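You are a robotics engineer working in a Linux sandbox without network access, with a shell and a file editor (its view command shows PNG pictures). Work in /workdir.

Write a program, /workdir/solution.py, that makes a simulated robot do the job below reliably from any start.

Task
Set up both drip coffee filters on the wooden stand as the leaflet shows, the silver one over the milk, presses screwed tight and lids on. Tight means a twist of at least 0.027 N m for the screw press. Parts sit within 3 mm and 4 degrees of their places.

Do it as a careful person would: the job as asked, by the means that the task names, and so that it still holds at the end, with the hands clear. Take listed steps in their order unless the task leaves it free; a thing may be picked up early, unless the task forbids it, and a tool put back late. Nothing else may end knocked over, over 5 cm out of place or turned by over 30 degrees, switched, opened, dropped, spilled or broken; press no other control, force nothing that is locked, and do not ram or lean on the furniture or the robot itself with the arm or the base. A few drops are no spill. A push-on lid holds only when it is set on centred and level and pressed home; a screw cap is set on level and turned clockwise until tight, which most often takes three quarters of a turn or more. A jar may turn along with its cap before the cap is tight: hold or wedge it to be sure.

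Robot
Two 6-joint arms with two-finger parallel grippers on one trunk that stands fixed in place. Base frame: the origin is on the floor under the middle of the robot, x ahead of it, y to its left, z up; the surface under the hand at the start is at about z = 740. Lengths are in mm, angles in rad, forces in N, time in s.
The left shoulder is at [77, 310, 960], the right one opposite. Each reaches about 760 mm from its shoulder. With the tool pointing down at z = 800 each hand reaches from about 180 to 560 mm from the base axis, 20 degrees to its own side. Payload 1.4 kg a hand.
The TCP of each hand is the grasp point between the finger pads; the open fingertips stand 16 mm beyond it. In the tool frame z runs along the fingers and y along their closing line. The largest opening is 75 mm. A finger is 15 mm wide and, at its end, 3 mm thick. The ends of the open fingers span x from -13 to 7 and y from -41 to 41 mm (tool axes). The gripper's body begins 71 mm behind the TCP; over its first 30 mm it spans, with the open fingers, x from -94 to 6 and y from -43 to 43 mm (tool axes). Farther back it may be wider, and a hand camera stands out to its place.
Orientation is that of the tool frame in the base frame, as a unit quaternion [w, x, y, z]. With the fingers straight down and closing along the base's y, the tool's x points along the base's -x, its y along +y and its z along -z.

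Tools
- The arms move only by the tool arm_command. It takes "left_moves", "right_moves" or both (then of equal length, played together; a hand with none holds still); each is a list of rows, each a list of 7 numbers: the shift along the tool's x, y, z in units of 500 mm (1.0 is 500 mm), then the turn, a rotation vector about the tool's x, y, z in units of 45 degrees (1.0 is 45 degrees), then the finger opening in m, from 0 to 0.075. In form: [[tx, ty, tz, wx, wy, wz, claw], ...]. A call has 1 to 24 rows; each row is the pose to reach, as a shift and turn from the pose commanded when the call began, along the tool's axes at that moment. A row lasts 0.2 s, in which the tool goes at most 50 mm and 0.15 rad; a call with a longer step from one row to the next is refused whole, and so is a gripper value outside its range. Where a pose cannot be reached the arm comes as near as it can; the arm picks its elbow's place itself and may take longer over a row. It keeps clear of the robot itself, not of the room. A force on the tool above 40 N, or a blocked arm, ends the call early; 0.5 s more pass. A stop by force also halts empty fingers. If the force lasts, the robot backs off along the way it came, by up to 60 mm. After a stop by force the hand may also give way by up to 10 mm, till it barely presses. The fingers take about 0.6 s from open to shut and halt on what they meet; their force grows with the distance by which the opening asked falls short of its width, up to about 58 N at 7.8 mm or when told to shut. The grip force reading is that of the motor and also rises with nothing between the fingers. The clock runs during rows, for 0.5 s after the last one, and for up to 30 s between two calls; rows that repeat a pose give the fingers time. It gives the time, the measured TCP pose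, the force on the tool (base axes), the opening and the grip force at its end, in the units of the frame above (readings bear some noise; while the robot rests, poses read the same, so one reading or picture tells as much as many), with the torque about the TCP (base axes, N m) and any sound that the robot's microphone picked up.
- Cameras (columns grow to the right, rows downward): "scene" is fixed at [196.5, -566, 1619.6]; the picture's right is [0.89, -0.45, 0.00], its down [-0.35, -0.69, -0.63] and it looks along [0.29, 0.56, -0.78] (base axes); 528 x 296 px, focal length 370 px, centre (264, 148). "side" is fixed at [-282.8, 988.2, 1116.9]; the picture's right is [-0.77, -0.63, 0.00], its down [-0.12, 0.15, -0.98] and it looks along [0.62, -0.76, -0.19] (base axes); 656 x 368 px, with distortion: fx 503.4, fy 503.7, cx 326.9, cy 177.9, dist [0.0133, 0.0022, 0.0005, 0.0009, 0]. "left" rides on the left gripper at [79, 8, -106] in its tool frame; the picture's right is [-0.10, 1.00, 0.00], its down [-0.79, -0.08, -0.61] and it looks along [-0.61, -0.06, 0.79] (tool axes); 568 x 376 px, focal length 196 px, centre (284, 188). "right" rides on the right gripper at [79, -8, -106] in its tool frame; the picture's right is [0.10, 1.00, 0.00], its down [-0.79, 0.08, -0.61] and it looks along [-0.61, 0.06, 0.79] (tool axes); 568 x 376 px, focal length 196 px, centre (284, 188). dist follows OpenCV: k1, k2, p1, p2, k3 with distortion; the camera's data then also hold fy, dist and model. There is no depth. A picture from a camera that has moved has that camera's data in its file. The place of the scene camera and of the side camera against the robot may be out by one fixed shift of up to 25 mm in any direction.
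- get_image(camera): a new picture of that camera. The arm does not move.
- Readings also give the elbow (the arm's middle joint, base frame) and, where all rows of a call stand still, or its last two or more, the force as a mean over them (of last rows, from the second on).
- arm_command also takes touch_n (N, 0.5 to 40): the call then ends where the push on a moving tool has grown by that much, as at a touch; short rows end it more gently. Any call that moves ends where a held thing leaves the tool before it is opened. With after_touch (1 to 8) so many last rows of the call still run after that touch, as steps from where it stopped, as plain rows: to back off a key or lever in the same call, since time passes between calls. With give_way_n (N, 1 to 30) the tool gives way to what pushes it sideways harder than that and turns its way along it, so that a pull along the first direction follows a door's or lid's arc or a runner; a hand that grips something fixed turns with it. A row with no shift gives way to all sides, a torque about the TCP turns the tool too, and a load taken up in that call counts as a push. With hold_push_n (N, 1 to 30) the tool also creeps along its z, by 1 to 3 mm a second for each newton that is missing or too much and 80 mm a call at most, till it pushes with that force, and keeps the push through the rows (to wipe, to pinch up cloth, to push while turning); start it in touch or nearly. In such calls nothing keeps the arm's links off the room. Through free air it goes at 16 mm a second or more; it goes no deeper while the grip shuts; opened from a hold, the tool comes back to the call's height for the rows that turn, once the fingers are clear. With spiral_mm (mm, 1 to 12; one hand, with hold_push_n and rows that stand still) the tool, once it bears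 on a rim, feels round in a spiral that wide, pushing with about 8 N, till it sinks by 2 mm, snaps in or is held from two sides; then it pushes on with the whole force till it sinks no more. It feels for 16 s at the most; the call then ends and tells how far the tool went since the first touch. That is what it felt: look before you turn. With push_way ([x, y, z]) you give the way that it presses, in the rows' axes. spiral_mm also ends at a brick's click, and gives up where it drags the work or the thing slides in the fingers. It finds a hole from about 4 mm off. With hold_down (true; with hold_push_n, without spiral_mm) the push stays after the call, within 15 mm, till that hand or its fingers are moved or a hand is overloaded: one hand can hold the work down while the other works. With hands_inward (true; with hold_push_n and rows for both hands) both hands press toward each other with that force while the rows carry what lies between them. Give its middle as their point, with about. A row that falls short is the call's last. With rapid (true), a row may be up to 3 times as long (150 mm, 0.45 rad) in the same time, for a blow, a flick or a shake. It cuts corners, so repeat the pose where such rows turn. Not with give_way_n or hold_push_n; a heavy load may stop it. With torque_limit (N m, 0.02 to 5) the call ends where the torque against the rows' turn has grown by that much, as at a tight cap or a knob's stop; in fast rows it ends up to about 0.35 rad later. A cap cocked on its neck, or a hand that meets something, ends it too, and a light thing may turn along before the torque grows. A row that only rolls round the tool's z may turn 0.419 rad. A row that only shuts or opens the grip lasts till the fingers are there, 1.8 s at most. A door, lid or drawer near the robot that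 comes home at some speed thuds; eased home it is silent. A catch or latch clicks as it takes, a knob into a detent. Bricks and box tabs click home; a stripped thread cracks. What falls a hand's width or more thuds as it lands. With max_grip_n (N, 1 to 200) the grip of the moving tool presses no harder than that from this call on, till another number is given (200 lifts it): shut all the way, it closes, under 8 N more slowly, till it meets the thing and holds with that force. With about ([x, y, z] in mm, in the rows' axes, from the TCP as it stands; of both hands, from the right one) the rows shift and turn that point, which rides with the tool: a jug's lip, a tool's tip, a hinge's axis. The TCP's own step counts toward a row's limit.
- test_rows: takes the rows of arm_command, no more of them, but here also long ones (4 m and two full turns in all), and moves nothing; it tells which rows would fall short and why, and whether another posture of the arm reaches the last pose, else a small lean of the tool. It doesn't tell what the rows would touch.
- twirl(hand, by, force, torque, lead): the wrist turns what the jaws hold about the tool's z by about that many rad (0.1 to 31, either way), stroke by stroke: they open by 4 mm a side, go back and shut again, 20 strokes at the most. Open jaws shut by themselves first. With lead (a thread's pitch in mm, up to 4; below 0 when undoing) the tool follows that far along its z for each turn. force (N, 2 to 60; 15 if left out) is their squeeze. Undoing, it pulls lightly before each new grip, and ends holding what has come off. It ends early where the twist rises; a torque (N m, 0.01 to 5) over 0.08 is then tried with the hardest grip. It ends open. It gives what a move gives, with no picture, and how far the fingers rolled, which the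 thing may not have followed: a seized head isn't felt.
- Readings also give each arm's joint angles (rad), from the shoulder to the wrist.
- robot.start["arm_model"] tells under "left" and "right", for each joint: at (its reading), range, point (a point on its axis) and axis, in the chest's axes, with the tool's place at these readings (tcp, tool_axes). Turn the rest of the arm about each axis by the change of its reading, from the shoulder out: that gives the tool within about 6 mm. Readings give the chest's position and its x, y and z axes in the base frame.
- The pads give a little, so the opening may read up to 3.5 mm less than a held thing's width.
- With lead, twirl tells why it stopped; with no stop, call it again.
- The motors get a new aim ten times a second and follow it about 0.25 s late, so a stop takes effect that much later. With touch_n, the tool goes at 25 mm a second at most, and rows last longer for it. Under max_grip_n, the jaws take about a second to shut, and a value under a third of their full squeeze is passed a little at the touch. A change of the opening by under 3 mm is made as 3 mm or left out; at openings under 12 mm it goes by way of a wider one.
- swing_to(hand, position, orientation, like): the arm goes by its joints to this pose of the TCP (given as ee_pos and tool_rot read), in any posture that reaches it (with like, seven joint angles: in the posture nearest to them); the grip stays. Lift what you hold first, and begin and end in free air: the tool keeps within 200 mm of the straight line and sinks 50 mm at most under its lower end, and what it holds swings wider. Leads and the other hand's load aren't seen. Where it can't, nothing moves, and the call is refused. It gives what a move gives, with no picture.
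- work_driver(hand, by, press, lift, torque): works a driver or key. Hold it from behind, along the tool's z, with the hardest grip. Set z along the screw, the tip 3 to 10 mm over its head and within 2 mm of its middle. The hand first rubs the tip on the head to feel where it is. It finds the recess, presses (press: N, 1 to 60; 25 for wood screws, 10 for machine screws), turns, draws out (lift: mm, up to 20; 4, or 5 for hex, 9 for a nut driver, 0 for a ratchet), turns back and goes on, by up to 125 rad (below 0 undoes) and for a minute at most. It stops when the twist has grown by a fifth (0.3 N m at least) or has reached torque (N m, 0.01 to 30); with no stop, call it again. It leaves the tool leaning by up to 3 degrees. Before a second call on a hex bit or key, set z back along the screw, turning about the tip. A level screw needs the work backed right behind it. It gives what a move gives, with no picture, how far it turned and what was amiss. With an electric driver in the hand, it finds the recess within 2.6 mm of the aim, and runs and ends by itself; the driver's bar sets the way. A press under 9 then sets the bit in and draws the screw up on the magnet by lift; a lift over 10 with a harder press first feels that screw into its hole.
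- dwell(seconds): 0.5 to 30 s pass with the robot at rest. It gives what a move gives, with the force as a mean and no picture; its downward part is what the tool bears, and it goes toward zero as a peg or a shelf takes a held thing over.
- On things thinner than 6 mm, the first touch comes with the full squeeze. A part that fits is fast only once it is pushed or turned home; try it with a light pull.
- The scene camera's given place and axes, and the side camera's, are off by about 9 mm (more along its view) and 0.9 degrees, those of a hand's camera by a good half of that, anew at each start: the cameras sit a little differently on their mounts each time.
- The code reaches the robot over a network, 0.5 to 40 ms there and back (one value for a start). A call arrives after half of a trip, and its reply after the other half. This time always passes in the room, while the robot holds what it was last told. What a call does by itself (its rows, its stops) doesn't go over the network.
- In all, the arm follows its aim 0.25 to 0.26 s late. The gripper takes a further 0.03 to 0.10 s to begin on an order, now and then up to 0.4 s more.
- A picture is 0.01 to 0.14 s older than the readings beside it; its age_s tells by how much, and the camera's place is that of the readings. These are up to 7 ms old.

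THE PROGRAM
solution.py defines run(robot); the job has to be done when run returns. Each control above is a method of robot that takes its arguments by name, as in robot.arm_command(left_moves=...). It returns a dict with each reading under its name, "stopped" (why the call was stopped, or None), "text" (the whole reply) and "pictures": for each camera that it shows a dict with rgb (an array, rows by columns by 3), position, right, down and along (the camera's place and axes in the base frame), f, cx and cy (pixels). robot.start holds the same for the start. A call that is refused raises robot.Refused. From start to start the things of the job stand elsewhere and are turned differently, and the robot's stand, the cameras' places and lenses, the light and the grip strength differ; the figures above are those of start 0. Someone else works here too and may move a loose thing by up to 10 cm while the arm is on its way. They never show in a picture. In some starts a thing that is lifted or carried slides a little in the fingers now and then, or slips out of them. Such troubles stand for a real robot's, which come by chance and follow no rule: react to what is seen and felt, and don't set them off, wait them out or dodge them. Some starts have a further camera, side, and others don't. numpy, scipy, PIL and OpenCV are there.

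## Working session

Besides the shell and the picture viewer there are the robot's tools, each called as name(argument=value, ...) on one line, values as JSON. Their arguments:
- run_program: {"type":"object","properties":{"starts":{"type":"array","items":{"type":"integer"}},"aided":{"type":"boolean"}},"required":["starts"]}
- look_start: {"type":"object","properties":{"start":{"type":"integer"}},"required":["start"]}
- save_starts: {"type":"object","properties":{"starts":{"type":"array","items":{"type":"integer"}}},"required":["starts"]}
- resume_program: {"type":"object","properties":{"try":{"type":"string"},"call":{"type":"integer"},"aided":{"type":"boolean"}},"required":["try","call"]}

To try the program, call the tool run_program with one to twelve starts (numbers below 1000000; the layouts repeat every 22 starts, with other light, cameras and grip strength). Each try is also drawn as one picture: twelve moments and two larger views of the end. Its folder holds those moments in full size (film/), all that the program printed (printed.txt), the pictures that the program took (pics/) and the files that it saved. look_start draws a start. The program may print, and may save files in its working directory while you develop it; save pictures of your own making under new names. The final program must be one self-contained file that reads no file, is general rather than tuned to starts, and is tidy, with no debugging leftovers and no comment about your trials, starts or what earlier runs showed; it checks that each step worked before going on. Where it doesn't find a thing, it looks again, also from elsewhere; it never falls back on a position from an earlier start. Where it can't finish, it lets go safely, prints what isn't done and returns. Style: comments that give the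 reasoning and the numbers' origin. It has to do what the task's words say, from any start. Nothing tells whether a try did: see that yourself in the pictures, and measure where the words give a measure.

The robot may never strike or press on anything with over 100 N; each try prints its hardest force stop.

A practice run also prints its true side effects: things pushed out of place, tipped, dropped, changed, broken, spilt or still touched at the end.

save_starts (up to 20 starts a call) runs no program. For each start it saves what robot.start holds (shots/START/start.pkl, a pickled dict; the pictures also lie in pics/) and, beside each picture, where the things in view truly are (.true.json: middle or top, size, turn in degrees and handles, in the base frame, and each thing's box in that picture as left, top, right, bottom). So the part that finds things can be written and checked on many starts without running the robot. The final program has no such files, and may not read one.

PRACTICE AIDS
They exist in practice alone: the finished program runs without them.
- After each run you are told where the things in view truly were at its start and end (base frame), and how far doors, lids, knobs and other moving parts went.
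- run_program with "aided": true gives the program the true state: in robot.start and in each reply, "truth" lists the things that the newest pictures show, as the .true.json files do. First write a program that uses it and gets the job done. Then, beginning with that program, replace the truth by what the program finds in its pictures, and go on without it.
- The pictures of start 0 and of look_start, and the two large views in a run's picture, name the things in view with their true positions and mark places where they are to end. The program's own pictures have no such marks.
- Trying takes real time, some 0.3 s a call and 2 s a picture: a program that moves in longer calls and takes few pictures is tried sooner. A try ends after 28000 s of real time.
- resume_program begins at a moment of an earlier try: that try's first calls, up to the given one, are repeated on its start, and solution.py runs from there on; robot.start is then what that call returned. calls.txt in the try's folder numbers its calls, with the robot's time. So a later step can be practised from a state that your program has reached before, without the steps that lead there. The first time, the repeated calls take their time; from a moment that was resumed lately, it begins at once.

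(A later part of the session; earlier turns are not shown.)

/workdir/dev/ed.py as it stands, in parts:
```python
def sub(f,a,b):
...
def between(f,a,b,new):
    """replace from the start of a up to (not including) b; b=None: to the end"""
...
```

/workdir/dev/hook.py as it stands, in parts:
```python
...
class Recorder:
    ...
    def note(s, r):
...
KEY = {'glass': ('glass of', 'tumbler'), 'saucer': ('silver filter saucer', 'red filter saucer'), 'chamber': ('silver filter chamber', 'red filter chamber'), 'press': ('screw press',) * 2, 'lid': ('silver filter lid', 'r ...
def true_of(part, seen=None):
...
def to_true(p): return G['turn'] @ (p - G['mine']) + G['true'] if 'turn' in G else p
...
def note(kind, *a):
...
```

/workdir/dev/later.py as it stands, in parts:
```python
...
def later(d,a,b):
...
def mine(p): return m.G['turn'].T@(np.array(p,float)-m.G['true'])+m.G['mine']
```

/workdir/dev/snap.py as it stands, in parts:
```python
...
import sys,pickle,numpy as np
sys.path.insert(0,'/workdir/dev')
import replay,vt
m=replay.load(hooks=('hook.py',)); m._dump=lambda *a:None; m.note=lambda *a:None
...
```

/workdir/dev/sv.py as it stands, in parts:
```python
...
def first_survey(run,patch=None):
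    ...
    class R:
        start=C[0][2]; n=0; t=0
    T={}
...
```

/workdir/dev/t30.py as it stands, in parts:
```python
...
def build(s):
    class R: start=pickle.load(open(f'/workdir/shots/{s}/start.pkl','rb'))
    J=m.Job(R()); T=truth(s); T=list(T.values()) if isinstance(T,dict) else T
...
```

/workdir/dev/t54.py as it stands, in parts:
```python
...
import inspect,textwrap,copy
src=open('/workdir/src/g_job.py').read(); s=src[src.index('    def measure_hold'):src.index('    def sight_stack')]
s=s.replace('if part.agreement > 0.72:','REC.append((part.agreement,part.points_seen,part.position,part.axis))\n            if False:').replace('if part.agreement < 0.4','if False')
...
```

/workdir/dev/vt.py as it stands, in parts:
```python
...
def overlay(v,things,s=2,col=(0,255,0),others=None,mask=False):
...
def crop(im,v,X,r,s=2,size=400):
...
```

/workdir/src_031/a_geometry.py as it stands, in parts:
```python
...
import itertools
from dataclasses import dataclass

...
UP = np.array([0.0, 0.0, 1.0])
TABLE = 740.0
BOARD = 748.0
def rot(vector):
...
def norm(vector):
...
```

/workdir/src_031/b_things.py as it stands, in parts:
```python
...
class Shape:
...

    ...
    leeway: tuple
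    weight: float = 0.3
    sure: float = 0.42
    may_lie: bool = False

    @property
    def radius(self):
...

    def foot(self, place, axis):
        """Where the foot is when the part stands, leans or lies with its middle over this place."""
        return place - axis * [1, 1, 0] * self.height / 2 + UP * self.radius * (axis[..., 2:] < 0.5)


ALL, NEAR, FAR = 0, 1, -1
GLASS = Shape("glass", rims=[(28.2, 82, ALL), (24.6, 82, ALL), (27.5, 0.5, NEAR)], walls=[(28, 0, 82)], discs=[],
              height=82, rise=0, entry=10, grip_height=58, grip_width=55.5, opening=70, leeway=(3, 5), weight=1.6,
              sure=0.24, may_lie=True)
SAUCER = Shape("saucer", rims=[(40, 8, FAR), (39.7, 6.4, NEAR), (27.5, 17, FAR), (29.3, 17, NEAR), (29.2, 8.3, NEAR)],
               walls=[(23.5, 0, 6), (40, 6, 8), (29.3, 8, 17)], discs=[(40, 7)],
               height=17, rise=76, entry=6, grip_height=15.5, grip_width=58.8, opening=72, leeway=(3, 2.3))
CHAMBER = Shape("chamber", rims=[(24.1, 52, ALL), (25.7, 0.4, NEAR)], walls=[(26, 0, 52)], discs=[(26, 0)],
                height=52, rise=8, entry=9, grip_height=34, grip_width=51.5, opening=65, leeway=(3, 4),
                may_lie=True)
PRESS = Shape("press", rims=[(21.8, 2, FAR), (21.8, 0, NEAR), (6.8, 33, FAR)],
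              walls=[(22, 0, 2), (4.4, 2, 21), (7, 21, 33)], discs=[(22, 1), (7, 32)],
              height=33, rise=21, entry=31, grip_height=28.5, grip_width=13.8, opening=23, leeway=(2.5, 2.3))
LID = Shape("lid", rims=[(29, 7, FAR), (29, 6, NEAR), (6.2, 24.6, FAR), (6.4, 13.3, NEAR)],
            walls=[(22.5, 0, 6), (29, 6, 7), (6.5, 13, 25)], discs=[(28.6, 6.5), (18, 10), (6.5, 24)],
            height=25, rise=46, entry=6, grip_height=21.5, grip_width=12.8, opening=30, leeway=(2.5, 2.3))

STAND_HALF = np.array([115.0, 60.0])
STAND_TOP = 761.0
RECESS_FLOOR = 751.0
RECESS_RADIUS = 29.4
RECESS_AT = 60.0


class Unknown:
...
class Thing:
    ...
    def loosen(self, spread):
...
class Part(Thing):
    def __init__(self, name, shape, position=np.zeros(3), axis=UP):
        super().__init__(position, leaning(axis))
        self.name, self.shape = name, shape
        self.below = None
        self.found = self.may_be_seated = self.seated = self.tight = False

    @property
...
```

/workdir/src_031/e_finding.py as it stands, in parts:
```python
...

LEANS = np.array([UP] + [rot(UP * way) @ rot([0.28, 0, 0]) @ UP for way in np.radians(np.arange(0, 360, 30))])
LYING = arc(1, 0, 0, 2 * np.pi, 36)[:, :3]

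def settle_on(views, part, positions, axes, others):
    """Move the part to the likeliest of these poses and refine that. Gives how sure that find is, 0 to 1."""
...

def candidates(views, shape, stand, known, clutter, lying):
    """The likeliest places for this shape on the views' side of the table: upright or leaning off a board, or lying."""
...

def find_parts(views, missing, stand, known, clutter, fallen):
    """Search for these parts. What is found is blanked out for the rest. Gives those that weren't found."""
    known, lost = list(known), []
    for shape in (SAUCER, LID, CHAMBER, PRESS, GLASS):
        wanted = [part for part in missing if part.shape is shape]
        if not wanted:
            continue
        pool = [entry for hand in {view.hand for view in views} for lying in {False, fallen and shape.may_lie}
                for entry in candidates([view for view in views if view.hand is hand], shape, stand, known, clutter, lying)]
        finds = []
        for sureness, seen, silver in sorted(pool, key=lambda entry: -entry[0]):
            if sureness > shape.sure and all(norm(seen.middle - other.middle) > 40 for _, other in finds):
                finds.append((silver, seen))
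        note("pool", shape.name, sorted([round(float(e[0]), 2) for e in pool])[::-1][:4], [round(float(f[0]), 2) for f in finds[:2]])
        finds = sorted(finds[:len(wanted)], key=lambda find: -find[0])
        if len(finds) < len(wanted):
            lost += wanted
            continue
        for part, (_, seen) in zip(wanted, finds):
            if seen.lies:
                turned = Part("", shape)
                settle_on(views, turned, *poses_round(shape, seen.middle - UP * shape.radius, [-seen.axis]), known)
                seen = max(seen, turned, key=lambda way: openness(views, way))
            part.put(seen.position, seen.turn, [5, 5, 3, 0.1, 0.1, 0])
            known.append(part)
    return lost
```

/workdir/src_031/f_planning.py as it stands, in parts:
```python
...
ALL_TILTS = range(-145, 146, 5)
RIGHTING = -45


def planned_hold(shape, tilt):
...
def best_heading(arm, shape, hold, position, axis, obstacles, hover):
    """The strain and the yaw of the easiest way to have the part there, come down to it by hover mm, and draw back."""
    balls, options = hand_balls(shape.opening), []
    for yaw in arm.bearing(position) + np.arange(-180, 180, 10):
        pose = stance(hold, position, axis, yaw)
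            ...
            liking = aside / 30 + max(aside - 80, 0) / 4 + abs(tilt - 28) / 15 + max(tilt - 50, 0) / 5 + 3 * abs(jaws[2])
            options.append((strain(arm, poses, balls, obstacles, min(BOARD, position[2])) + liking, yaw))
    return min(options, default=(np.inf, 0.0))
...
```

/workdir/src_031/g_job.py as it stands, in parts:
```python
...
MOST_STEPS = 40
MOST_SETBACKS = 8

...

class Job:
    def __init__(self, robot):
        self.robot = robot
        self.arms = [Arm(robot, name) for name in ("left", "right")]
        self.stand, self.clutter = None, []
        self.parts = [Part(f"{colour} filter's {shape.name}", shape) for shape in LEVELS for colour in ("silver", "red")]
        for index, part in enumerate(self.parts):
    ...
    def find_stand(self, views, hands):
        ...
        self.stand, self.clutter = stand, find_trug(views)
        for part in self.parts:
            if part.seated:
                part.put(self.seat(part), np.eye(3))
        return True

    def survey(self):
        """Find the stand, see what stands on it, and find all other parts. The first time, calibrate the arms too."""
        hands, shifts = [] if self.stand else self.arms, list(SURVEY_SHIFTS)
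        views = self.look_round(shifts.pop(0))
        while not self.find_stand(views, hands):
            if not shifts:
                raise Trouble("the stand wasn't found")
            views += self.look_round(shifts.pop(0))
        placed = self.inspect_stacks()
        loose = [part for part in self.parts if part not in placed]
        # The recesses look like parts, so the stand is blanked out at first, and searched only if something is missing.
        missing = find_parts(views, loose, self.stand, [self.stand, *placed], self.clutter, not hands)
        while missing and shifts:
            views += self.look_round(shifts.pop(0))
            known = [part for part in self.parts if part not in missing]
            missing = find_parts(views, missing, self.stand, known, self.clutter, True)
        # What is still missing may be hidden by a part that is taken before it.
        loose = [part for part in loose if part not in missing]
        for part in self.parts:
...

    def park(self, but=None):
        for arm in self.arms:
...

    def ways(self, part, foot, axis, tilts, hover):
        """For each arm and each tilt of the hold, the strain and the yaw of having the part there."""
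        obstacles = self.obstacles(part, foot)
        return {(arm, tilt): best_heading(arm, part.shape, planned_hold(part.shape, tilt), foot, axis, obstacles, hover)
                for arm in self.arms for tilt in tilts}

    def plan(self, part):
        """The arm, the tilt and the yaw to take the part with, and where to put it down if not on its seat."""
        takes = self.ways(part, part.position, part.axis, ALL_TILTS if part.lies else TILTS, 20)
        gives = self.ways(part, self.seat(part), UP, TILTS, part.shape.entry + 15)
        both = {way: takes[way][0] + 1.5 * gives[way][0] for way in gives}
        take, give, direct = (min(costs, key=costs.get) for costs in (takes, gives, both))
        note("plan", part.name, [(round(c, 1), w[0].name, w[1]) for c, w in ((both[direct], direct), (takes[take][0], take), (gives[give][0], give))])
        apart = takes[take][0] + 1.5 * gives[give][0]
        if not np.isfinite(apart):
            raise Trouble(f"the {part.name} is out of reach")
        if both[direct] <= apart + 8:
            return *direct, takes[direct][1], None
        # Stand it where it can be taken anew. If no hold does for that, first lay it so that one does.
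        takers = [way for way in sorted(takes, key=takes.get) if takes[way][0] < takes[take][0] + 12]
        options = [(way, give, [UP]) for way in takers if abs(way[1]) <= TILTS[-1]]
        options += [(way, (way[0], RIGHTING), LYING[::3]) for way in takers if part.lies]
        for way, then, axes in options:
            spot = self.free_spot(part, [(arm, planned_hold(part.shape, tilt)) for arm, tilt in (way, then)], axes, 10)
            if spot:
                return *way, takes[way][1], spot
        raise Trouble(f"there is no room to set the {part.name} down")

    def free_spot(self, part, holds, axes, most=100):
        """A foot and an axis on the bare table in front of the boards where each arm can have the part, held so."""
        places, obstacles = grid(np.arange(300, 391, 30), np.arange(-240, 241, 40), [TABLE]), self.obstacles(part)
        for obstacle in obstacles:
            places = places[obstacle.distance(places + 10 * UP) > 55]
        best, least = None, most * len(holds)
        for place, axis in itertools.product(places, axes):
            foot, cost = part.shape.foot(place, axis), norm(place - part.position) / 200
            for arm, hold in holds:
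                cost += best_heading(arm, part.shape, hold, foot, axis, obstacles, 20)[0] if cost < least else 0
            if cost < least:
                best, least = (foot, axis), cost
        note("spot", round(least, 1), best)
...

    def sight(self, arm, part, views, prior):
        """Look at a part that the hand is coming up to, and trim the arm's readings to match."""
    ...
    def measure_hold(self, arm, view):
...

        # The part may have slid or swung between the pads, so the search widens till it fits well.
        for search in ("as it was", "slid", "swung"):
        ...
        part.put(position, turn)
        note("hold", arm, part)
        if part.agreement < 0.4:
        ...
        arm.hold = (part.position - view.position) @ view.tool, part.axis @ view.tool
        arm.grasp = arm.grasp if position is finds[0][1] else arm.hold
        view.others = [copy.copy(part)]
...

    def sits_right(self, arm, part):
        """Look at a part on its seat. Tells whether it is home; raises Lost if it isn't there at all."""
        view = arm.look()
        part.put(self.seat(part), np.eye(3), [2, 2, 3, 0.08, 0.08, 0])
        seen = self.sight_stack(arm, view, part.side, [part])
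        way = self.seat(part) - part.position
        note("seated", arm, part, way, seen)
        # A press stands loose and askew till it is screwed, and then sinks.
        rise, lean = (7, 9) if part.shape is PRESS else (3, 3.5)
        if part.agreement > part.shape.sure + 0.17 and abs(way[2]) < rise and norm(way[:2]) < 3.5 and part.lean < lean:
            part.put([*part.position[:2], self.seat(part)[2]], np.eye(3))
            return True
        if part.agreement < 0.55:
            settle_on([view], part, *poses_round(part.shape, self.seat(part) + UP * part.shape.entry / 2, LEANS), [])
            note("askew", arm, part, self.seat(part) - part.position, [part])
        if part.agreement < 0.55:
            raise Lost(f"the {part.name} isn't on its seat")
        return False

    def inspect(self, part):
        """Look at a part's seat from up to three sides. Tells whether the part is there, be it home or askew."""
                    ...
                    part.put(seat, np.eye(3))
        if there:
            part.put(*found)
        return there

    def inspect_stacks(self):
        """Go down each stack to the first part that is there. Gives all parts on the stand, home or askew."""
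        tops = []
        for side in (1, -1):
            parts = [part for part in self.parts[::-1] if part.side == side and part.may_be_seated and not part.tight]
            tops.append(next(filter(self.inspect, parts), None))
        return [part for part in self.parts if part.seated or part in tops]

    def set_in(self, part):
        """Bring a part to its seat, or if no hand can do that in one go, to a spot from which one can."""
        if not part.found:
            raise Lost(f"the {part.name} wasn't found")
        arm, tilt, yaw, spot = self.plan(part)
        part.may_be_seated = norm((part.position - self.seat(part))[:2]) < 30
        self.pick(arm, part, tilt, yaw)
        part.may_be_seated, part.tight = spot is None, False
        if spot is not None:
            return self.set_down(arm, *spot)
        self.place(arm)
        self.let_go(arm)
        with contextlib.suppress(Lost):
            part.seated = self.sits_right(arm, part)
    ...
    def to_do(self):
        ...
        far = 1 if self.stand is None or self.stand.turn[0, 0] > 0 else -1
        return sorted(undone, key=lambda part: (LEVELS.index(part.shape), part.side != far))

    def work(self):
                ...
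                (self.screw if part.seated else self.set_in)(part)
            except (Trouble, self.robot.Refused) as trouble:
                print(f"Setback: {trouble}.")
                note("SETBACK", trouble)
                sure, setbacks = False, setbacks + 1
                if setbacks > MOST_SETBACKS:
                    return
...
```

View /workdir/pics/a.png

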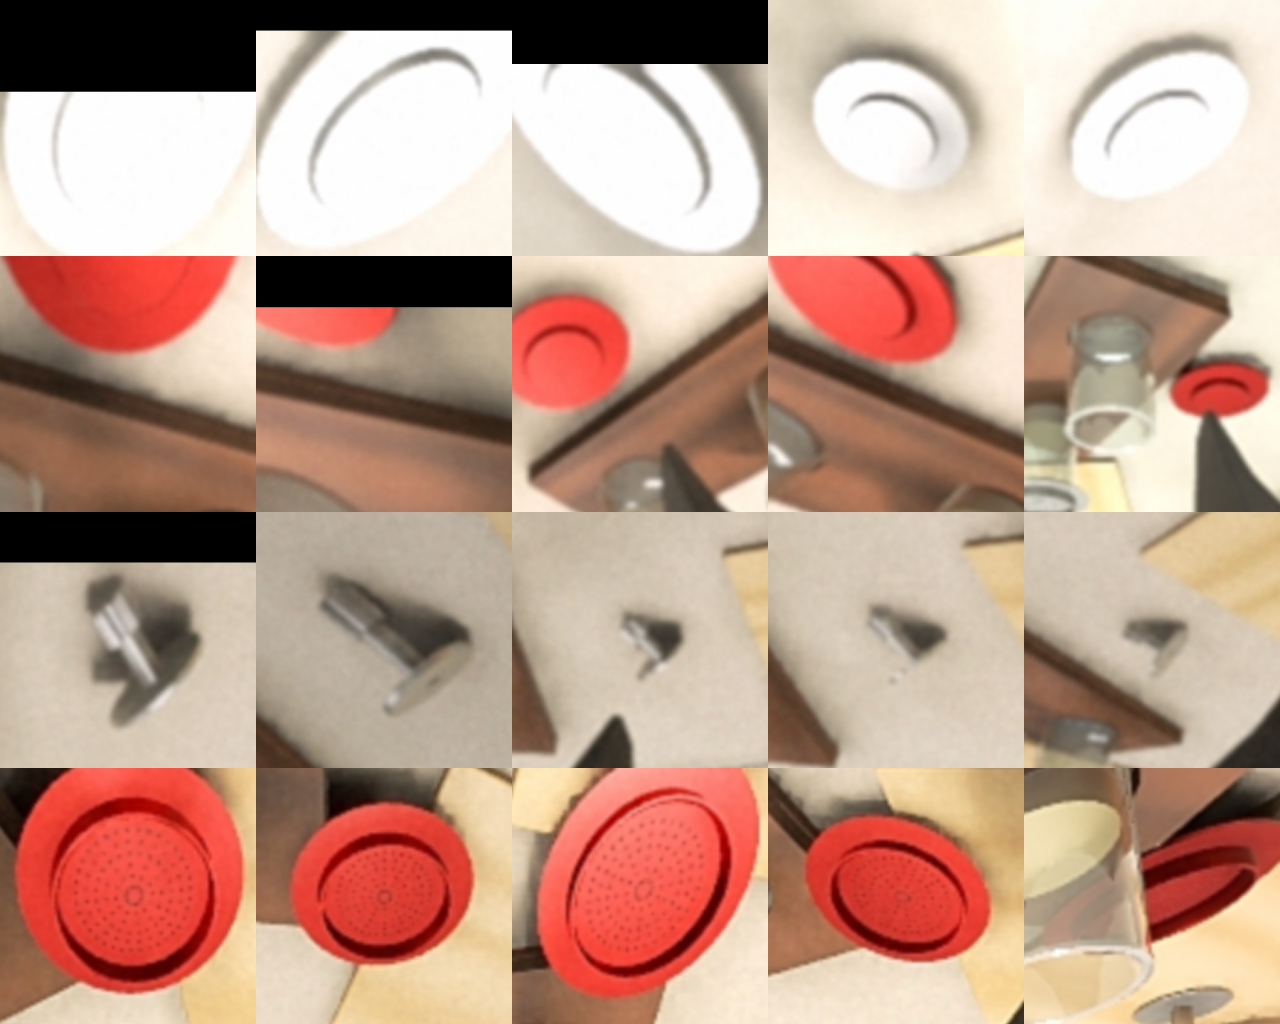

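```bash
cd /workdir; cat > /tmp/e1.py <<'E'
import sys; sys.path.insert(0,'/workdir/dev')
from ed import *
# ---- shapes
sub('b_things.py','''    weight: float = 0.3
    sure: float = 0.42
    may_lie: bool = False
''','''    sure: float
    plain: float
    weight: float = 0.3
''')
sub('b_things.py','''        return place - axis * [1, 1, 0] * self.height / 2 + UP * self.radius * (axis[..., 2:] < 0.5)
''','''        rise = axis[..., 2:]
        lift = np.max([radius * np.sqrt(1 - rise ** 2) - height * rise for radius, *ends in self.walls for height in ends], 0)
        return place - axis * [1, 1, 0] * self.height / 2 + UP * lift * (rise < 0.5)
''')
between('b_things.py','GLASS = Shape(','STAND_HALF = ','''GLASS = Shape("glass", rims=[(28.2, 82, ALL), (24.6, 82, ALL), (27.5, 0.5, NEAR)], walls=[(28, 0, 82)], discs=[],
              height=82, rise=0, entry=10, grip_height=58, grip_width=55.5, opening=70, leeway=(3, 5),
              sure=0.24, plain=0.45, weight=1.6)
SAUCER = Shape("saucer", rims=[(40, 8, FAR), (39.7, 6.4, NEAR), (27.5, 17, FAR), (29.3, 17, NEAR), (29.2, 8.3, NEAR)],
               walls=[(23.5, 0, 6), (40, 6, 8), (29.3, 8, 17)], discs=[(40, 7)],
               height=17, rise=76, entry=6, grip_height=15.5, grip_width=58.8, opening=72, leeway=(3, 2.3),
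               sure=0.41, plain=0.6)
CHAMBER = Shape("chamber", rims=[(24.1, 52, ALL), (25.7, 0.4, NEAR)], walls=[(26, 0, 52)], discs=[(26, 0)],
                height=52, rise=8, entry=9, grip_height=34, grip_width=51.5, opening=65, leeway=(3, 4),
                sure=0.43, plain=0.56)
PRESS = Shape("press", rims=[(21.8, 2, FAR), (21.8, 0, NEAR), (6.8, 33, FAR)],
              walls=[(22, 0, 2), (4.4, 2, 21), (7, 21, 33)], discs=[(22, 1), (7, 32)],
              height=33, rise=21, entry=31, grip_height=28.5, grip_width=13.8, opening=23, leeway=(2.5, 2.3),
              sure=0.33, plain=0.55)
LID = Shape("lid", rims=[(29, 7, FAR), (29, 6, NEAR), (6.2, 24.6, FAR), (6.4, 13.3, NEAR)],
            walls=[(22.5, 0, 6), (29, 6, 7), (6.5, 13, 25)], discs=[(28.6, 6.5), (18, 10), (6.5, 24)],
            height=25, rise=46, entry=6, grip_height=21.5, grip_width=12.8, opening=30, leeway=(2.5, 2.3),
            sure=0.39, plain=0.7)
UPTURNED = replace(SAUCER, rims=[(40, 11, FAR), (39.7, 9.4, NEAR), (23.3, 17, NEAR), (23.5, 11.3, NEAR)],
                   walls=[(29.3, 0, 9), (40, 9, 11), (23.5, 11, 17)], discs=[(40, 10)],
                   grip_height=18.5, grip_width=47, opening=62, leeway=(3, 1.5))

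''')
sub('a_geometry.py','from dataclasses import dataclass','from dataclasses import dataclass, replace')
sub('b_things.py','''        self.name, self.shape = name, shape
        self.below = None
        self.found = self.may_be_seated = self.seated = self.tight = False
''','''        self.name, self.kind, self.shape = name, shape, shape
        self.below = None
        self.found = self.may_be_seated = self.seated = self.askew = self.tight = False
        self.places_tried, self.ways_tried = [], []
''')
# ---- finding
between('e_finding.py','LEANS = np.array(','def settle_on','''def tipped(degrees, count):
    """So many axes all round, each this far off the vertical."""
    return arc(np.sin(np.radians(degrees)), np.cos(np.radians(degrees)), 0, 2 * np.pi, count)[:, :3]


LEANS = np.vstack([UP, tipped(8, 6), tipped(16, 12)])
LYING = tipped(90, 36)
FALLS = {GLASS: [(GLASS, LYING)], CHAMBER: [(CHAMBER, LYING)], PRESS: [(PRESS, tipped(113, 36))],
         SAUCER: [(UPTURNED, LEANS)], LID: []}


''')
between('e_finding.py','def candidates(','REACH = ','''def candidates(views, shape, axes, stand, known, clutter):
    """The likeliest places on the views' side of the table for this shape with one of these axes."""
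    lying = axes is not LEANS
    hand, step = views[0].hand, 4 + shape.height / 27 * lying
    places = grid(np.arange(220, 740, step), hand.side * np.arange(-40, 560, step), [BOARD - 2])
    places = places[norm((places - hand.chain.points[0])[:, :2]) < REACH]
    places[stand.distance(places) < 0, 2] = STAND_TOP
    for thing in known + clutter:
        places = places[thing.distance(places + 10 * UP) > 0]
    scores = np.max([likeness(views, shape, shape.foot(places, axis), np.tile(axis, (len(places), 1)), step / 3, known)
                     for axis in (axes[::2] if lying else [UP])], 0)
    for _ in range(16 if lying else 5):
        place = places[scores.argmax()]
        scores[norm(places - place) < 30] = -1
        part = Part("", shape)
        sureness = settle_on(views, part, *poses_round(shape, place, axes), known)
        if norm((part.middle - hand.chain.points[0])[:2]) < REACH and all(
                thing.distance(part.position + part.axis * 10) > 0 for thing in known + clutter):
            yield sureness * (1 if lying or is_borne(views, part) else 0.5), part, 0.0 if lying else silverness(views, part)


def poses_round(shape, place, axes, span=None):
    """The feet and axes of a part that has one of these axes and its middle near this place."""
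    steps = np.arange(-span, span + 1, 2.5) if span else np.linspace(-1, 1, 9) * (6 + shape.height / 8)
    near = place + grid(steps, steps, [0])
    near, axes = np.tile(near, (len(axes), 1)), np.repeat(axes, len(near), 0)
    return shape.foot(near, axes), axes


def is_borne(views, part):
    """A part can lean only where there is wood beside it. Elsewhere such a find is a drawing on the sloping leaflet."""
    def blueness(points):
        colours, shown = map(np.array, zip(*[view.colours(points) for view in views]))
        return [np.median(seen[where, 2] / (seen[where, 0] + 1)) for seen, where in zip(colours.swapaxes(0, 1), shown.T)
                if where.any()]

    beside = blueness(part.position * [1, 1, 0] + arc(part.shape.radius + 12, BOARD, 0, 2 * np.pi, 16)[:, :3])
    table = blueness(grid([300, 330, 360], np.arange(-300, 301, 50), [TABLE]))
    # Against red, wood has under 0.8 of the table's blue, paper over 0.9.
    return part.lean < 8 or min(beside, default=0) < 0.86 * np.median(table)


''')
between('e_finding.py','def find_parts(',None,'''def find_parts(views, missing, stand, known, clutter, fallen):
    """Search for these parts. What is found is blanked out for the rest. Gives those that weren't found."""
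    known, lost = list(known), []
    sides = [[view for view in views if view.hand.side == side] for side in (1, -1)]
    for kind in (SAUCER, LID, CHAMBER, PRESS, GLASS):
        wanted = [part for part in missing if part.kind is kind]
        if not wanted:
            continue
        pool = [entry for side in filter(None, sides) for shape, axes in [(kind, LEANS)] + FALLS[kind] * fallen
                for entry in candidates(side, shape, axes, stand, known, clutter)]
        # A place where the hand has come away empty counts less each time, so a look-alike can't hold the job up.
        tried, finds = [place for part in wanted for place in part.places_tried], []
        pool.sort(key=lambda entry: -entry[0] * 0.8 ** sum(norm(entry[1].middle - place) < 25 for place in tried))
        for sureness, seen, silver in pool:
            if sureness > kind.sure and all(norm(seen.middle - other.middle) > 40 for _, other in finds):
                finds.append((silver, seen))
        note("pool", kind.name, [round(float(e[0]), 2) for e in pool][:4], [round(float(f[0]), 2) for f in finds[:2]])
        # A find on the table is surer than one askew on a stack, so that one stands only if the table has too few.
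        wanted = [part for part in wanted if len(finds) >= len(wanted) or not part.askew]
        if len(finds) < len(wanted):
            lost += wanted
            continue
        for part, (_, seen) in zip(wanted, sorted(finds[:len(wanted)], key=lambda find: -find[0])):
            if seen.lies and kind is not PRESS:
                turned = Part("", kind)
                settle_on(views, turned, *poses_round(kind, seen.middle - UP * kind.radius, [-seen.axis]), known)
                seen = max(seen, turned, key=lambda way: openness(views, way))
            part.shape, part.askew = seen.shape, False
            part.put(seen.position, seen.turn, [5, 5, 3, 0.1, 0.1, 0])
            known.append(part)
    return lost
''')
# ---- job
between('g_job.py','        placed = self.inspect_stacks()','    def park(','''        for part in self.parts:
            part.shape, part.askew = part.kind, False
        self.inspect_stacks()
        missing = [part for part in self.parts if not part.seated]
        known = [part for part in self.parts if part.seated or part.askew]
        # The recesses look like parts, so the stand is blanked out at first, and searched only if something is missing.
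        missing = find_parts(views, missing, self.stand, [self.stand, *known], self.clutter, not hands)
        while missing and shifts:
            views += self.look_round(shifts.pop(0))
            known = [part for part in self.parts if part not in missing]
            missing = find_parts(views, missing, self.stand, known, self.clutter, True)
        # What is still missing may be hidden by a part that is taken before it.
        for part in self.parts:
            part.found = part not in missing
        placed = [part for part in self.parts if part.seated or part.askew]
        loose = [part for part in self.parts if part.found and part not in placed]
        for part in loose:
            if part.lean < 5 and abs(part.position[2] - BOARD) < 4:
                part.put([*part.position[:2], BOARD], np.eye(3), [5, 5, 0.5, 0.002, 0.002, 0])
        fit(views, [self.stand, *loose], (3, 2), placed, also=hands + views)
        note("surveyed", self)

''')
between('g_job.py','    def ways(','    def sight(','''    def ways(self, part, foot, axis, tilts, hover):
        """For each arm and each tilt of the hold, the strain and the yaw of having the part there."""
        obstacles, ways = self.obstacles(part, foot), {}
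        for arm, tilt in itertools.product(self.arms, tilts):
            cost, yaw = best_heading(arm, part.shape, planned_hold(part.shape, tilt), foot, axis, obstacles, hover)
            # Where there is a choice, another go is made with another hold.
            ways[arm, tilt] = cost + sum(arm is used and abs(tilt - was) < 10 for used, was in part.ways_tried), yaw
        return ways

    def plan(self, part):
        """The arm, the tilt and the yaw to take the part with, and where to put it down if not on its seat."""
        fallen = part.lies or part.shape is UPTURNED
        takes = self.ways(part, part.position, part.axis, ALL_TILTS if fallen else TILTS, 20)
        gives = self.ways(part, self.seat(part), UP, TILTS, part.shape.entry + 15)
        both = {way: takes[way][0] + 1.5 * gives[way][0] for way in gives}
        take, give, direct = (min(costs, key=costs.get) for costs in (takes, gives, both))
        note("plan", part.name, [(round(c, 1), w[0].name, w[1]) for c, w in ((both[direct], direct), (takes[take][0], take), (gives[give][0], give))])
        apart = takes[take][0] + 1.5 * gives[give][0]
        if not np.isfinite(apart):
            raise Trouble(f"the {part.name} is out of reach")
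        takers = [way for way in sorted(takes, key=takes.get) if takes[way][0] < takes[take][0] + 12]
        if part.shape is UPTURNED:
            # Let go on its edge and past upright, it topples the right way. The wider the turn, the steeper the hold.
            options = [(way, way, TOPPLING) for way in sorted(takers, key=lambda way: -abs(way[1]))]
        elif both[direct] <= apart + 8:
            return *direct, takes[direct][1], None
        else:
            # Stand it where it can be taken anew. If no hold does for that, first lay it so that one does.
            options = [(way, give, [UP]) for way in takers if abs(way[1]) <= TILTS[-1]]
            options += [(way, (way[0], RIGHTING), FALLS[part.kind][0][1][::3]) for way in takers if part.lies]
        for most, (way, then, axes) in itertools.product((10, 30), options):
            spot = self.free_spot(part, [(arm, planned_hold(part.shape, tilt)) for arm, tilt in (way, then)], axes, most)
            if spot:
                return *way, takes[way][1], spot
        if np.isfinite(both[direct]) and part.shape is not UPTURNED:
            return *direct, takes[direct][1], None
        raise Trouble(f"there is no room to set the {part.name} down")

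    def free_spot(self, part, holds, axes, most=100):
        """A foot and an axis on the bare table in front of the boards where each arm can have the part, held so."""
        places, obstacles = grid(np.arange(300, 391, 30), np.arange(-240, 241, 40), [TABLE]), self.obstacles(part)
        for obstacle in obstacles:
            places = places[obstacle.distance(places + 10 * UP) > (90 if axes is TOPPLING else 55)]
        best, least = None, most * len(holds)
        for place, axis in itertools.product(places + UP * 15 * (axes is TOPPLING), axes):
            foot, cost = part.shape.foot(place, axis), norm(place - part.position) / 200
            for arm, hold in holds:
                cost += best_heading(arm, part.shape, hold, foot, axis, obstacles, 20)[0] if cost < least else 0
            if cost < least:
                best, least = (foot, axis), cost
        note("spot", round(least, 1), best)
        return best

''')
sub('f_planning.py','RIGHTING = -45\n','RIGHTING = -45\nTOPPLING = tipped(108, 12)\n')
sub('f_planning.py','''poses, balls, obstacles, min(BOARD, position[2])) + liking''','''poses, balls, obstacles, floor) + liking''')
sub('f_planning.py','''    balls, options = hand_balls(shape.opening), []
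    for yaw''','''    balls, floor, options = hand_balls(shape.opening), min(BOARD, position[2]), []
    for yaw''')
between('g_job.py','        # The part may have slid or swung','        note("hold"','''        # The part may have slid or swung between the pads, so the search widens till it fits well. A wider one also
        # finds look-alikes that fit up to about 0.12 better, so it has to beat the first by a margin.
        for search, margin in (("as it was", 0), ("slid", 0.1), ("swung", 0.15)):
            part.put(*in_view(*arm.grasp), HOLD * (3 if margin else 1), part.shape.grip_height)
            part.start_at(*in_view(foot, axis))
            if search == "slid":
                register(view, [part], others, [part], span=18)
            if search == "swung":
                moves = grid(np.arange(-0.6, 0.61, 0.05), np.arange(-6, 30, 2), np.arange(-8, 9, 2))
                feet, axes = np.array([(PAD + turn @ (foot - PAD - axis * slide) + [ahead, 0, 0], turn @ axis)
                                       for swing, slide, ahead in moves for turn in [rot([0, swing, 0])]]).swapaxes(0, 1)
                best = likeness([view], part.shape, view.position + feet @ view.tool.T, axes @ view.tool.T, 1.2).argmax()
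                part.start_at(*in_view(feet[best], axes[best]))
            fit([view], [part], (3, 2, 2) if margin else (4, 3, 2, 2), others)
            finds.append((part.agreement, margin, part.position, part.turn))
            if part.agreement > 0.72:
                break
        part.agreement, moved, position, turn = max(finds, key=lambda find: find[0] - find[1])
        part.put(position, turn)
''')
sub('g_job.py','arm.grasp = arm.grasp if position is finds[0][1] else arm.hold','arm.grasp = arm.hold if moved else arm.grasp')
between('g_job.py','    def sits_right(','    def inspect(','''    def sits_right(self, arm, part):
        """Look at a part on its seat. Tells whether it is home; raises Lost if it isn't there at all."""
        view, shape = arm.look(), part.shape
        part.put(self.seat(part), np.eye(3), [2, 2, 3, 0.08, 0.08, 0])
        seen = self.sight_stack(arm, view, part.side, [part])
        note("seated", arm, part, self.seat(part) - part.position, seen)
        if part.agreement < shape.plain:
            # It may lie on the rim. Among so many poses a bare stack scores up to 0.67, so this search must beat that.
            settle_on([view], part, *poses_round(shape, self.seat(part) + UP * shape.entry / 2, LEANS, 30), [])
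            note("askew", arm, part, self.seat(part) - part.position, [part])
            if part.agreement < 0.7:
                raise Lost(f"the {part.name} isn't on its seat")
        # A press stands loose and askew till it is screwed, and then sinks.
        way, (rise, lean) = self.seat(part) - part.position, (7, 9) if shape is PRESS else (3, 3.5)
        if abs(way[2]) > rise or norm(way[:2]) > 5 or part.lean > lean:
            return False
        part.put([*part.position[:2], self.seat(part)[2]], np.eye(3))
        return True

''')
sub('g_job.py','''        if there:
            part.put(*found)
        return there
''','''        if there:
            part.put(*found)
        part.askew = there and not part.seated
        return there
''')
between('g_job.py','    def inspect_stacks(','        self.place(arm)','''    def inspect_stacks(self):
        """Go down each stack to the first part that is there, home or askew."""
        for side in (1, -1):
            any(self.inspect(part) for part in self.parts[::-1] if part.side == side and part.may_be_seated and not part.tight)

    def set_in(self, part):
        """Bring a part to its seat, or if no hand can do that in one go, to a spot from which one can."""
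        if not part.found:
            raise Missing(f"the {part.name} wasn't found")
        part.places_tried.append(part.middle)
        arm, tilt, yaw, spot = self.plan(part)
        part.ways_tried.append((arm, tilt))
        part.may_be_seated = part.askew
        self.pick(arm, part, tilt, yaw)
        part.may_be_seated, part.tight = spot is None, False
        if spot is not None:
            self.set_down(arm, *spot)
            if part.shape is UPTURNED:
                self.survey()
            return
''')
sub('g_job.py','''class Job:''','''class Missing(Trouble):
    """A thing wasn't found from anywhere."""


class Job:''')
sub('g_job.py','LEVELS.index(part.shape)','LEVELS.index(part.kind)')
sub('g_job.py','''            except (Trouble, self.robot.Refused) as trouble:
                print(f"Setback: {trouble}.")
                note("SETBACK", trouble)
                sure, setbacks = False, setbacks + 1
''','''            except self.mishaps as trouble:
                print(f"Setback: {trouble}.")
                note("SETBACK", trouble)
                sure, setbacks = False, setbacks + (4 if isinstance(trouble, Missing) else 1)
''')
sub('g_job.py','''                except (Trouble, self.robot.Refused) as trouble:
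                    print(f"While''','''                except self.mishaps as trouble:
                    print(f"While''')
sub('g_job.py','''        self.robot = robot
        self.arms''','''        self.robot = robot
        # A picture with nothing in it can leave a fit without a solution, which counts as one more setback.
        self.mishaps = Trouble, robot.Refused, ArithmeticError, LookupError, ValueError, cv2.error
        self.arms''')
sub('g_job.py','MOST_SETBACKS = 8','MOST_SETBACKS = 10')
E
python3 /tmp/e1.py; grep -n "may_lie\|LYING" src/*.py dev/hook.py dev/snap.py | cut -c1-170
cat > dev/t59.py <<'E'
from later import *
import time
m.note=lambda k,*a: k=='pool' and print('  ',*a)
for d,a,b,idx,p in (('031_start60',267,415,[2],[348,-299,748]),('031_start67',148,294,[3],[400,85,748]),('031_start61',453,600,[6],[500,99,753]),('031_start63',107,167,[3],[498,176,760])):
    J,R=later(d,a,b); V=R[0]; p=mine(p); t0=time.time()
    J.stand.loosen([4,4,0,0,0,.02]); m.fit(V,[J.stand],(4,3,2),J.parts,also=V)
    for i in idx: J.parts[i].seated=False
    miss=[q for q in J.parts if not q.seated]
    lost=m.find_parts(V,miss,J.stand,[J.stand]+[q for q in J.parts if q.seated],J.clutter,True)
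    for i in idx: q=J.parts[i]; print(d,q.name,q.shape is m.UPTURNED,q.middle-p,round(q.lean),[x.name for x in lost],round(time.time()-t0))
E
cd dev; python3 t59.py
```

```text
src/e_finding.py:53:LYING = tipped(90, 36)
src/e_finding.py:54:FALLS = {GLASS: [(GLASS, LYING)], CHAMBER: [(CHAMBER, LYING)], PRESS: [(PRESS, tipped(113, 36))],
src/g_job.py:553:            spot = self.free_spot(part, [(arm, arm.hold)], [UP]) or self.free_spot(part, [(arm, arm.hold)], LYING[::3])Traceback (most recent call last):
  File "/workdir/dev/t59.py", line 5, in <module>
    J,R=later(d,a,b); V=R[0]; p=mine(p); t0=time.time()
        ~~~~~^^^^^^^
  File "/workdir/dev/later.py", line 6, in later
    for name,n,J,arm,part in cases(d,['sits_right'],ns=[first]): break
                             ~~~~~^^^^^^^^^^^^^^^^^^^^^^^^^^^^^
  File "/workdir/dev/snap.py", line 12, in cases
    r=R(); m.G['r']=r; J=m.Job(r)
                         ~~~~~^^^
  File "<string>", line 1170, in __init__
AttributeError: 'R' object has no attribute 'Refused'
```

```bash
cd /workdir/dev; sed -i 's/^        start=C\[0\]\[2\]$/        start=C[0][2]; Refused=KeyError/' snap.py; sed -i 's/start=C\[0\]\[2\]; n=0; t=0/start=C[0][2]; n=0; t=0; Refused=KeyError/' sv.py; sed -i "s#class R: start=pickle#class R: Refused=KeyError; start=pickle#" t30.py; python3 t59.py
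```

```text
   saucer [0.4, 0.25, 0.23, 0.21] []
   lid [0.71, 0.69, 0.18, 0.18] [-0.24, 0.76]
   chamber [0.73, 0.64, 0.26, 0.24] [-0.61, 0.49]
   press [0.54, 0.47, 0.27, 0.18] [284.55, -464.06]
031_start60 silver filter's saucer False [ 92.9 -28.1  27. ] 16 ["silver filter's saucer"] 39
   saucer [0.59, 0.26, 0.25, 0.24] [-0.47]
   lid [0.71, 0.67, 0.16, 0.15] [0.74, -0.28]
   chamber [0.73, 0.61, 0.25, 0.22] [-0.55, 0.43]
   press [0.55, 0.49, 0.24, 0.21] [-177.08, 440.31]
031_start67 red filter's saucer False [ 40.  227.   29.6] 17 ["silver filter's saucer", "red filter's saucer"] 38
   lid [0.72, 0.63, 0.26, 0.26] [-0.5, 0.75]
   press [0.21, 0.21, 0.17, 0.16] []
031_start61 silver filter's press False [ 71.5 319.1  32.4] 1 ["silver filter's press"] 17
   saucer [0.71, 0.69, 0.52, 0.48] [0.73, -0.46]
   lid [0.76, 0.72, 0.3, 0.23] [0.73, -0.31]
   chamber [0.7, 0.69, 0.24, 0.23] [-0.55, 0.47]
   press [0.64, 0.61, 0.22, 0.21] [-290.44, 314.64]
   glass [0.2, 0.16, 0.16, 0.16] []
031_start63 red filter's saucer False [ 0.3  0.6 -0.1] 8 ["silver filter's glass"] 57
```

```bash
cd /workdir/dev; cat > t60.py <<'E'
from later import *
import time,cv2
rows=[]
for d,a,b,sh,axes,p in (('031_start61',453,600,m.PRESS,m.tipped(113,36),[500,99,740]),('031_start60',267,415,m.UPTURNED,m.LEANS,[348,-299,740])):
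    J,R=later(d,a,b); p=mine(p); V=sum(R,[])
    J.stand.loosen([4,4,0,0,0,.02]); m.fit(V,[J.stand],(4,3,2),J.parts,also=V)
    for k in (1,2,3):
      for z in (0,6):
        W=[v for v in sum(R[:k],[]) if v.hand.side*p[1]>0]; q=m.Part('',sh)
        s=m.settle_on(W,q,*m.poses_round(sh,p+m.UP*z,axes),[J.stand]); print(d,k,z,'%.2f a%.2f'%(s,q.agreement),q.middle-p,round(q.lean),q.axis.round(2))
    vs=sorted([v for v in W if v.shows(v.project(p[None])[0])[0]],key=lambda v:m.norm(v.eye-p))
    rows.append(np.hstack([vt.crop(vt.overlay(v,[q],6),v,q.middle,30 if sh is m.PRESS else 60,6,256) for v in [vs[i*len(vs)//6] for i in range(5)]]))
    print([('%.2f'%s,(c.middle-p).round()) for s,c,_ in sorted(m.candidates(W,sh,axes,J.stand,[J.stand],J.clutter),key=lambda c:-c[0])[:4]])
cv2.imwrite('/workdir/pics/a.png',np.vstack(rows)[...,::-1])
E
python3 t60.py
```

```text
031_start61 1 0 0.34 a0.63 [ 0.5  1.7 12.3] 114 [-0.8 -0.5 -0.4]
031_start61 1 6 0.24 a0.49 [-5.5  2.4 20.9] 112 [-0.8 -0.4 -0.4]
031_start61 2 0 0.32 a0.61 [ 0.7  1.3 11.8] 114 [-0.8 -0.5 -0.4]
031_start61 2 6 0.23 a0.49 [-4.7  2.  19.6] 113 [-0.8 -0.4 -0.4]
031_start61 3 0 0.32 a0.60 [ 1.5  1.2 11.4] 115 [-0.8 -0.5 -0.4]
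031_start61 3 6 0.27 a0.54 [ 1.7  3.1 15. ] 118 [-0.7 -0.6 -0.5]
[('0.26', array([ 1.,  3., 16.])), ('0.16', array([230., 129.,  21.])), ('0.15', array([228., 230.,  19.])), ('0.14', array([228., 206.,  21.]))]
031_start60 1 0 0.57 a0.84 [ 0.5 -1.   9. ] 0 [-0. -0.  1.]
031_start60 1 6 0.38 a0.61 [ 0.1 -1.8 11.9] 5 [ 0.1 -0.1  1. ]
031_start60 2 0 0.52 a0.76 [ 0.4 -1.1  9.5] 1 [ 0. -0.  1.]
031_start60 2 6 0.51 a0.74 [ 0.2 -1.3  9.8] 1 [ 0. -0.  1.]
031_start60 3 0 0.53 a0.77 [ 0.4 -1.1  9.6] 1 [ 0. -0.  1.]
031_start60 3 6 0.52 a0.75 [ 0.2 -1.3  9.9] 1 [ 0. -0.  1.]
[('0.51', array([ 0., -1., 10.])), ('0.18', array([  94., -132.,   13.])), ('0.17', array([317., -20.,  16.])), ('0.13', array([ 286., -165.,   14.]))]
```

View /workdir/pics/a.png

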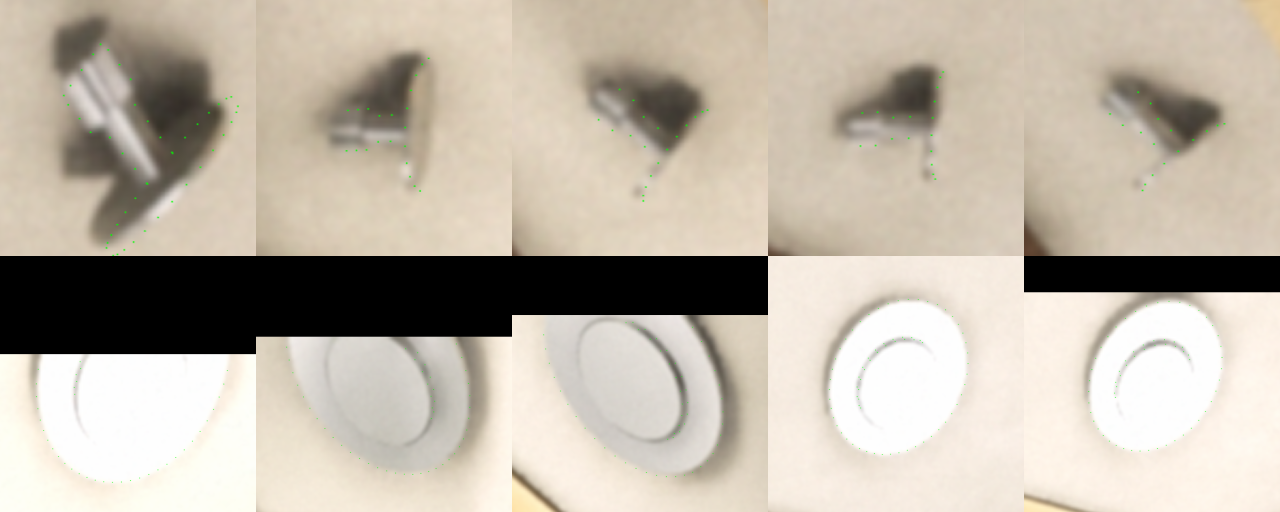

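```bash
cd /workdir; cat > /tmp/e2.py <<'E'
import sys; sys.path.insert(0,'/workdir/dev')
from ed import *
sub('e_finding.py','''        sureness = settle_on(views, part, *poses_round(shape, place, axes), known)
''','''        sureness = settle_on(views, part, *poses_round(shape, place + [[0, 0, 2], [0, 0, -6]], axes), known)
''')
sub('e_finding.py','''def poses_round(shape, place, axes, span=None):
    """The feet and axes of a part that has one of these axes and its middle near this place."""''','''def poses_round(shape, places, axes, span=None):
    """The feet and axes of a part that has one of these axes and its middle near one of these places."""''')
sub('e_finding.py','near = place + grid(steps, steps, [0])','near = (places + grid(steps, steps, [0])[:, None]).reshape(-1, 3)')
sub('b_things.py','sure=0.33, plain=0.55','sure=0.29, plain=0.55')
E
python3 /tmp/e2.py; cat > dev/t61.py <<'E'
"""first surveys of recorded runs with the fallen search on: errors, and the best false find of each kind"""
import sys,time; sys.path.insert(0,'/workdir/dev')
from sv import *
for run in sys.argv[2:]:
    S=[]; t0=time.process_time()
    def patch(m):
        old=m.candidates; fp=m.find_parts
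        def cand(views,shape,axes,*a):
            o=list(old(views,shape,axes,*a)); S.extend((s,p,axes is not m.LEANS or shape is m.UPTURNED) for s,p,sv in o); return o
        m.candidates=cand; m.find_parts=lambda *a:fp(*a[:-1],sys.argv[1]=='1')
    try: m,J,T=first_survey(run,patch)
    except Exception as e: print(run,repr(e)); continue
    def off(p):
        c=[t for t in T if any(k in t['name'] for k in m.KEY[p.shape.name])]
        return min([m.norm(m.to_true(p.middle)-t['centre']) for t in c]+[999])
    bad=[(p.name,round(off(p)),round(p.lean),p.shape is m.UPTURNED) for p in J.parts for t in [m.true_of(p,T)] if not p.found or t is None or off(p)>7 or abs(p.lean-t['tilt'])>5 or p.shape is m.UPTURNED]
    o=[]
    for k in m.LEVELS:
        f=[max([s for s,p,fl in S if p.shape.name==k.name and fl==w and off(p)>45]+[0]) for w in (0,1)]
        tr=min(max([s for s,p,fl in S if p.shape.name==k.name and not fl and m.norm(p.middle-q.middle)<12]+[0]) for q in J.parts if q.kind is k)
        o.append('%s %d/%d/%d'%(k.name[0],100*tr,100*f[0],100*f[1]))
    print(run[1:3],run[-2:],*o,'%ds'%(time.process_time()-t0),*bad,flush=True)
E
A=$(ls runs | grep -E '^02[78]|^031|^026_start43' ); time (OMP_NUM_THREADS=1 timeout 570 python3 dev/t61.py 1 031_start65 026_start43 $(echo $A | cut -d' ' -f2-6) & OMP_NUM_THREADS=1 timeout 570 python3 dev/t61.py 1 $(echo $A | cut -d' ' -f12-18); wait) 2>&1
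```

```text
28 50 g 38/14/19 s 66/27/26 c 63/33/20 p 54/15/22 l 65/22/0 72s
31 65 g 34/21/25 s 62/30/24 c 66/38/29 p 56/17/24 l 67/25/0 72s
26 43 g 33/20/24 s 61/30/23 c 65/34/28 p 55/12/24 l 65/25/0 75s
28 51 g 33/12/18 s 60/34/24 c 67/27/21 p 44/14/20 l 56/23/0 137s
27 34 g 40/11/22 s 63/29/22 c 56/33/32 p 51/13/24 l 62/20/0 76s
28 52 g 36/20/23 s 67/37/24 c 64/32/22 p 48/13/22 l 64/18/0 77s
27 38 g 46/18/25 s 64/27/21 c 65/34/21 p 53/11/31 l 69/26/0 78s
28 53 g 29/10/23 s 56/25/19 c 55/37/26 p 49/16/27 l 63/23/0 78s
27 41 g 29/10/20 s 67/32/23 c 65/29/23 p 57/19/20 l 68/20/0 79s ("silver filter's glass", 7, 11, False)
28 54 g 38/14/18 s 44/30/26 c 60/29/21 p 52/13/20 l 65/28/0 72s ("red filter's saucer", 6, 16, True)
27 42 g 37/22/26 s 68/33/23 c 59/34/26 p 62/15/19 l 73/20/0 72s
28 55 g 37/11/26 s 63/32/26 c 67/33/23 p 53/13/24 l 65/19/0 74s
27 44 g 40/11/21 s 60/28/21 c 59/28/23 p 50/0/20 l 61/19/0 73s

real	9m30.030s
user	18m11.121s
sys	0m0.958s
```

```bash
cd /workdir; cat > dev/t62.py <<'E'
import sys,time; sys.path.insert(0,'/workdir/dev')
from sv import *
for run in sys.argv[1:]:
    def patch(m):
        m.find_parts=lambda *a:[]; 
    def stop(*a): raise KeyError
    m,J,T=first_survey(run,lambda m:(setattr(m,'find_parts',lambda v,*a:(m.G.update(V=v),stop()))))if 0 else (None,None,None)
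    H={}
    def patch(m):
        def fp(v,missing,stand,known,clutter,fallen): H.update(m=m,V=v,stand=stand,clutter=clutter); stop()
        m.find_parts=fp
    try: first_survey(run,patch)
    except KeyError: pass
    m=H['m']
    for side in (1,-1):
        W=[v for v in H['V'] if v.hand.side==side]
        for sh in (m.SAUCER,m.UPTURNED):
            print(run,side,sh is m.UPTURNED,[('%.2f'%s,c.position.round(),round(c.lean)) for s,c,_ in sorted(m.candidates(W,sh,m.LEANS,H['stand'],[H['stand']],H['clutter']),key=lambda c:-c[0])[:2]])
E
python3 dev/t62.py 028_start54 028_start58 031_start60 028_start51
```

```text
028_start54 1 False [('0.44', array([518., 383., 741.]), 9), ('0.28', array([463., 284., 739.]), 2)]
028_start54 1 True [('0.46', array([513., 381., 742.]), 17), ('0.27', array([719., 269., 739.]), 19)]
028_start54 -1 False [('0.61', array([ 446., -304.,  749.]), 1), ('0.30', array([ 466., -397.,  742.]), 10)]
028_start54 -1 True [('0.38', array([ 448., -304.,  741.]), 6), ('0.20', array([ 461., -400.,  739.]), 4)]
028_start58 1 False [('0.73', array([525., 319., 749.]), 0), ('0.34', array([557., 435., 740.]), 1)]
028_start58 1 True [('0.54', array([526., 319., 742.]), 7), ('0.26', array([551., 435., 739.]), 2)]
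028_start58 -1 False [('0.36', array([ 442., -217.,  741.]), 17), ('0.27', array([ 467., -363.,  741.]), 8)]
028_start58 -1 True [('0.31', array([ 442., -217.,  739.]), 18), ('0.17', array([ 659., -338.,  749.]), 17)]
031_start60 1 False [('0.50', array([456., 168., 750.]), 4), ('0.25', array([488., 346., 747.]), 10)]
031_start60 1 True [('0.54', array([455., 168., 747.]), 4), ('0.20', array([487., 346., 740.]), 5)]
031_start60 -1 False [('0.52', array([ 441., -329.,  747.]), 17), ('0.24', array([ 452., -435.,  740.]), 9)]
031_start60 -1 True [('0.29', array([ 439., -330.,  739.]), 14), ('0.19', array([ 669., -318.,  747.]), 21)]
028_start51 1 False [('0.63', array([450., 224., 749.]), 1), ('0.32', array([524., 348., 740.]), 1)]
028_start51 1 True [('0.45', array([451., 223., 743.]), 6), ('0.24', array([519., 349., 738.]), 1)]
028_start51 -1 False [('0.61', array([ 504., -186.,  749.]), 1), ('0.34', array([ 508., -404.,  740.]), 3)]
028_start51 -1 True [('0.46', array([ 504., -186.,  746.]), 1), ('0.24', array([ 505., -404.,  738.]), 2)]
```

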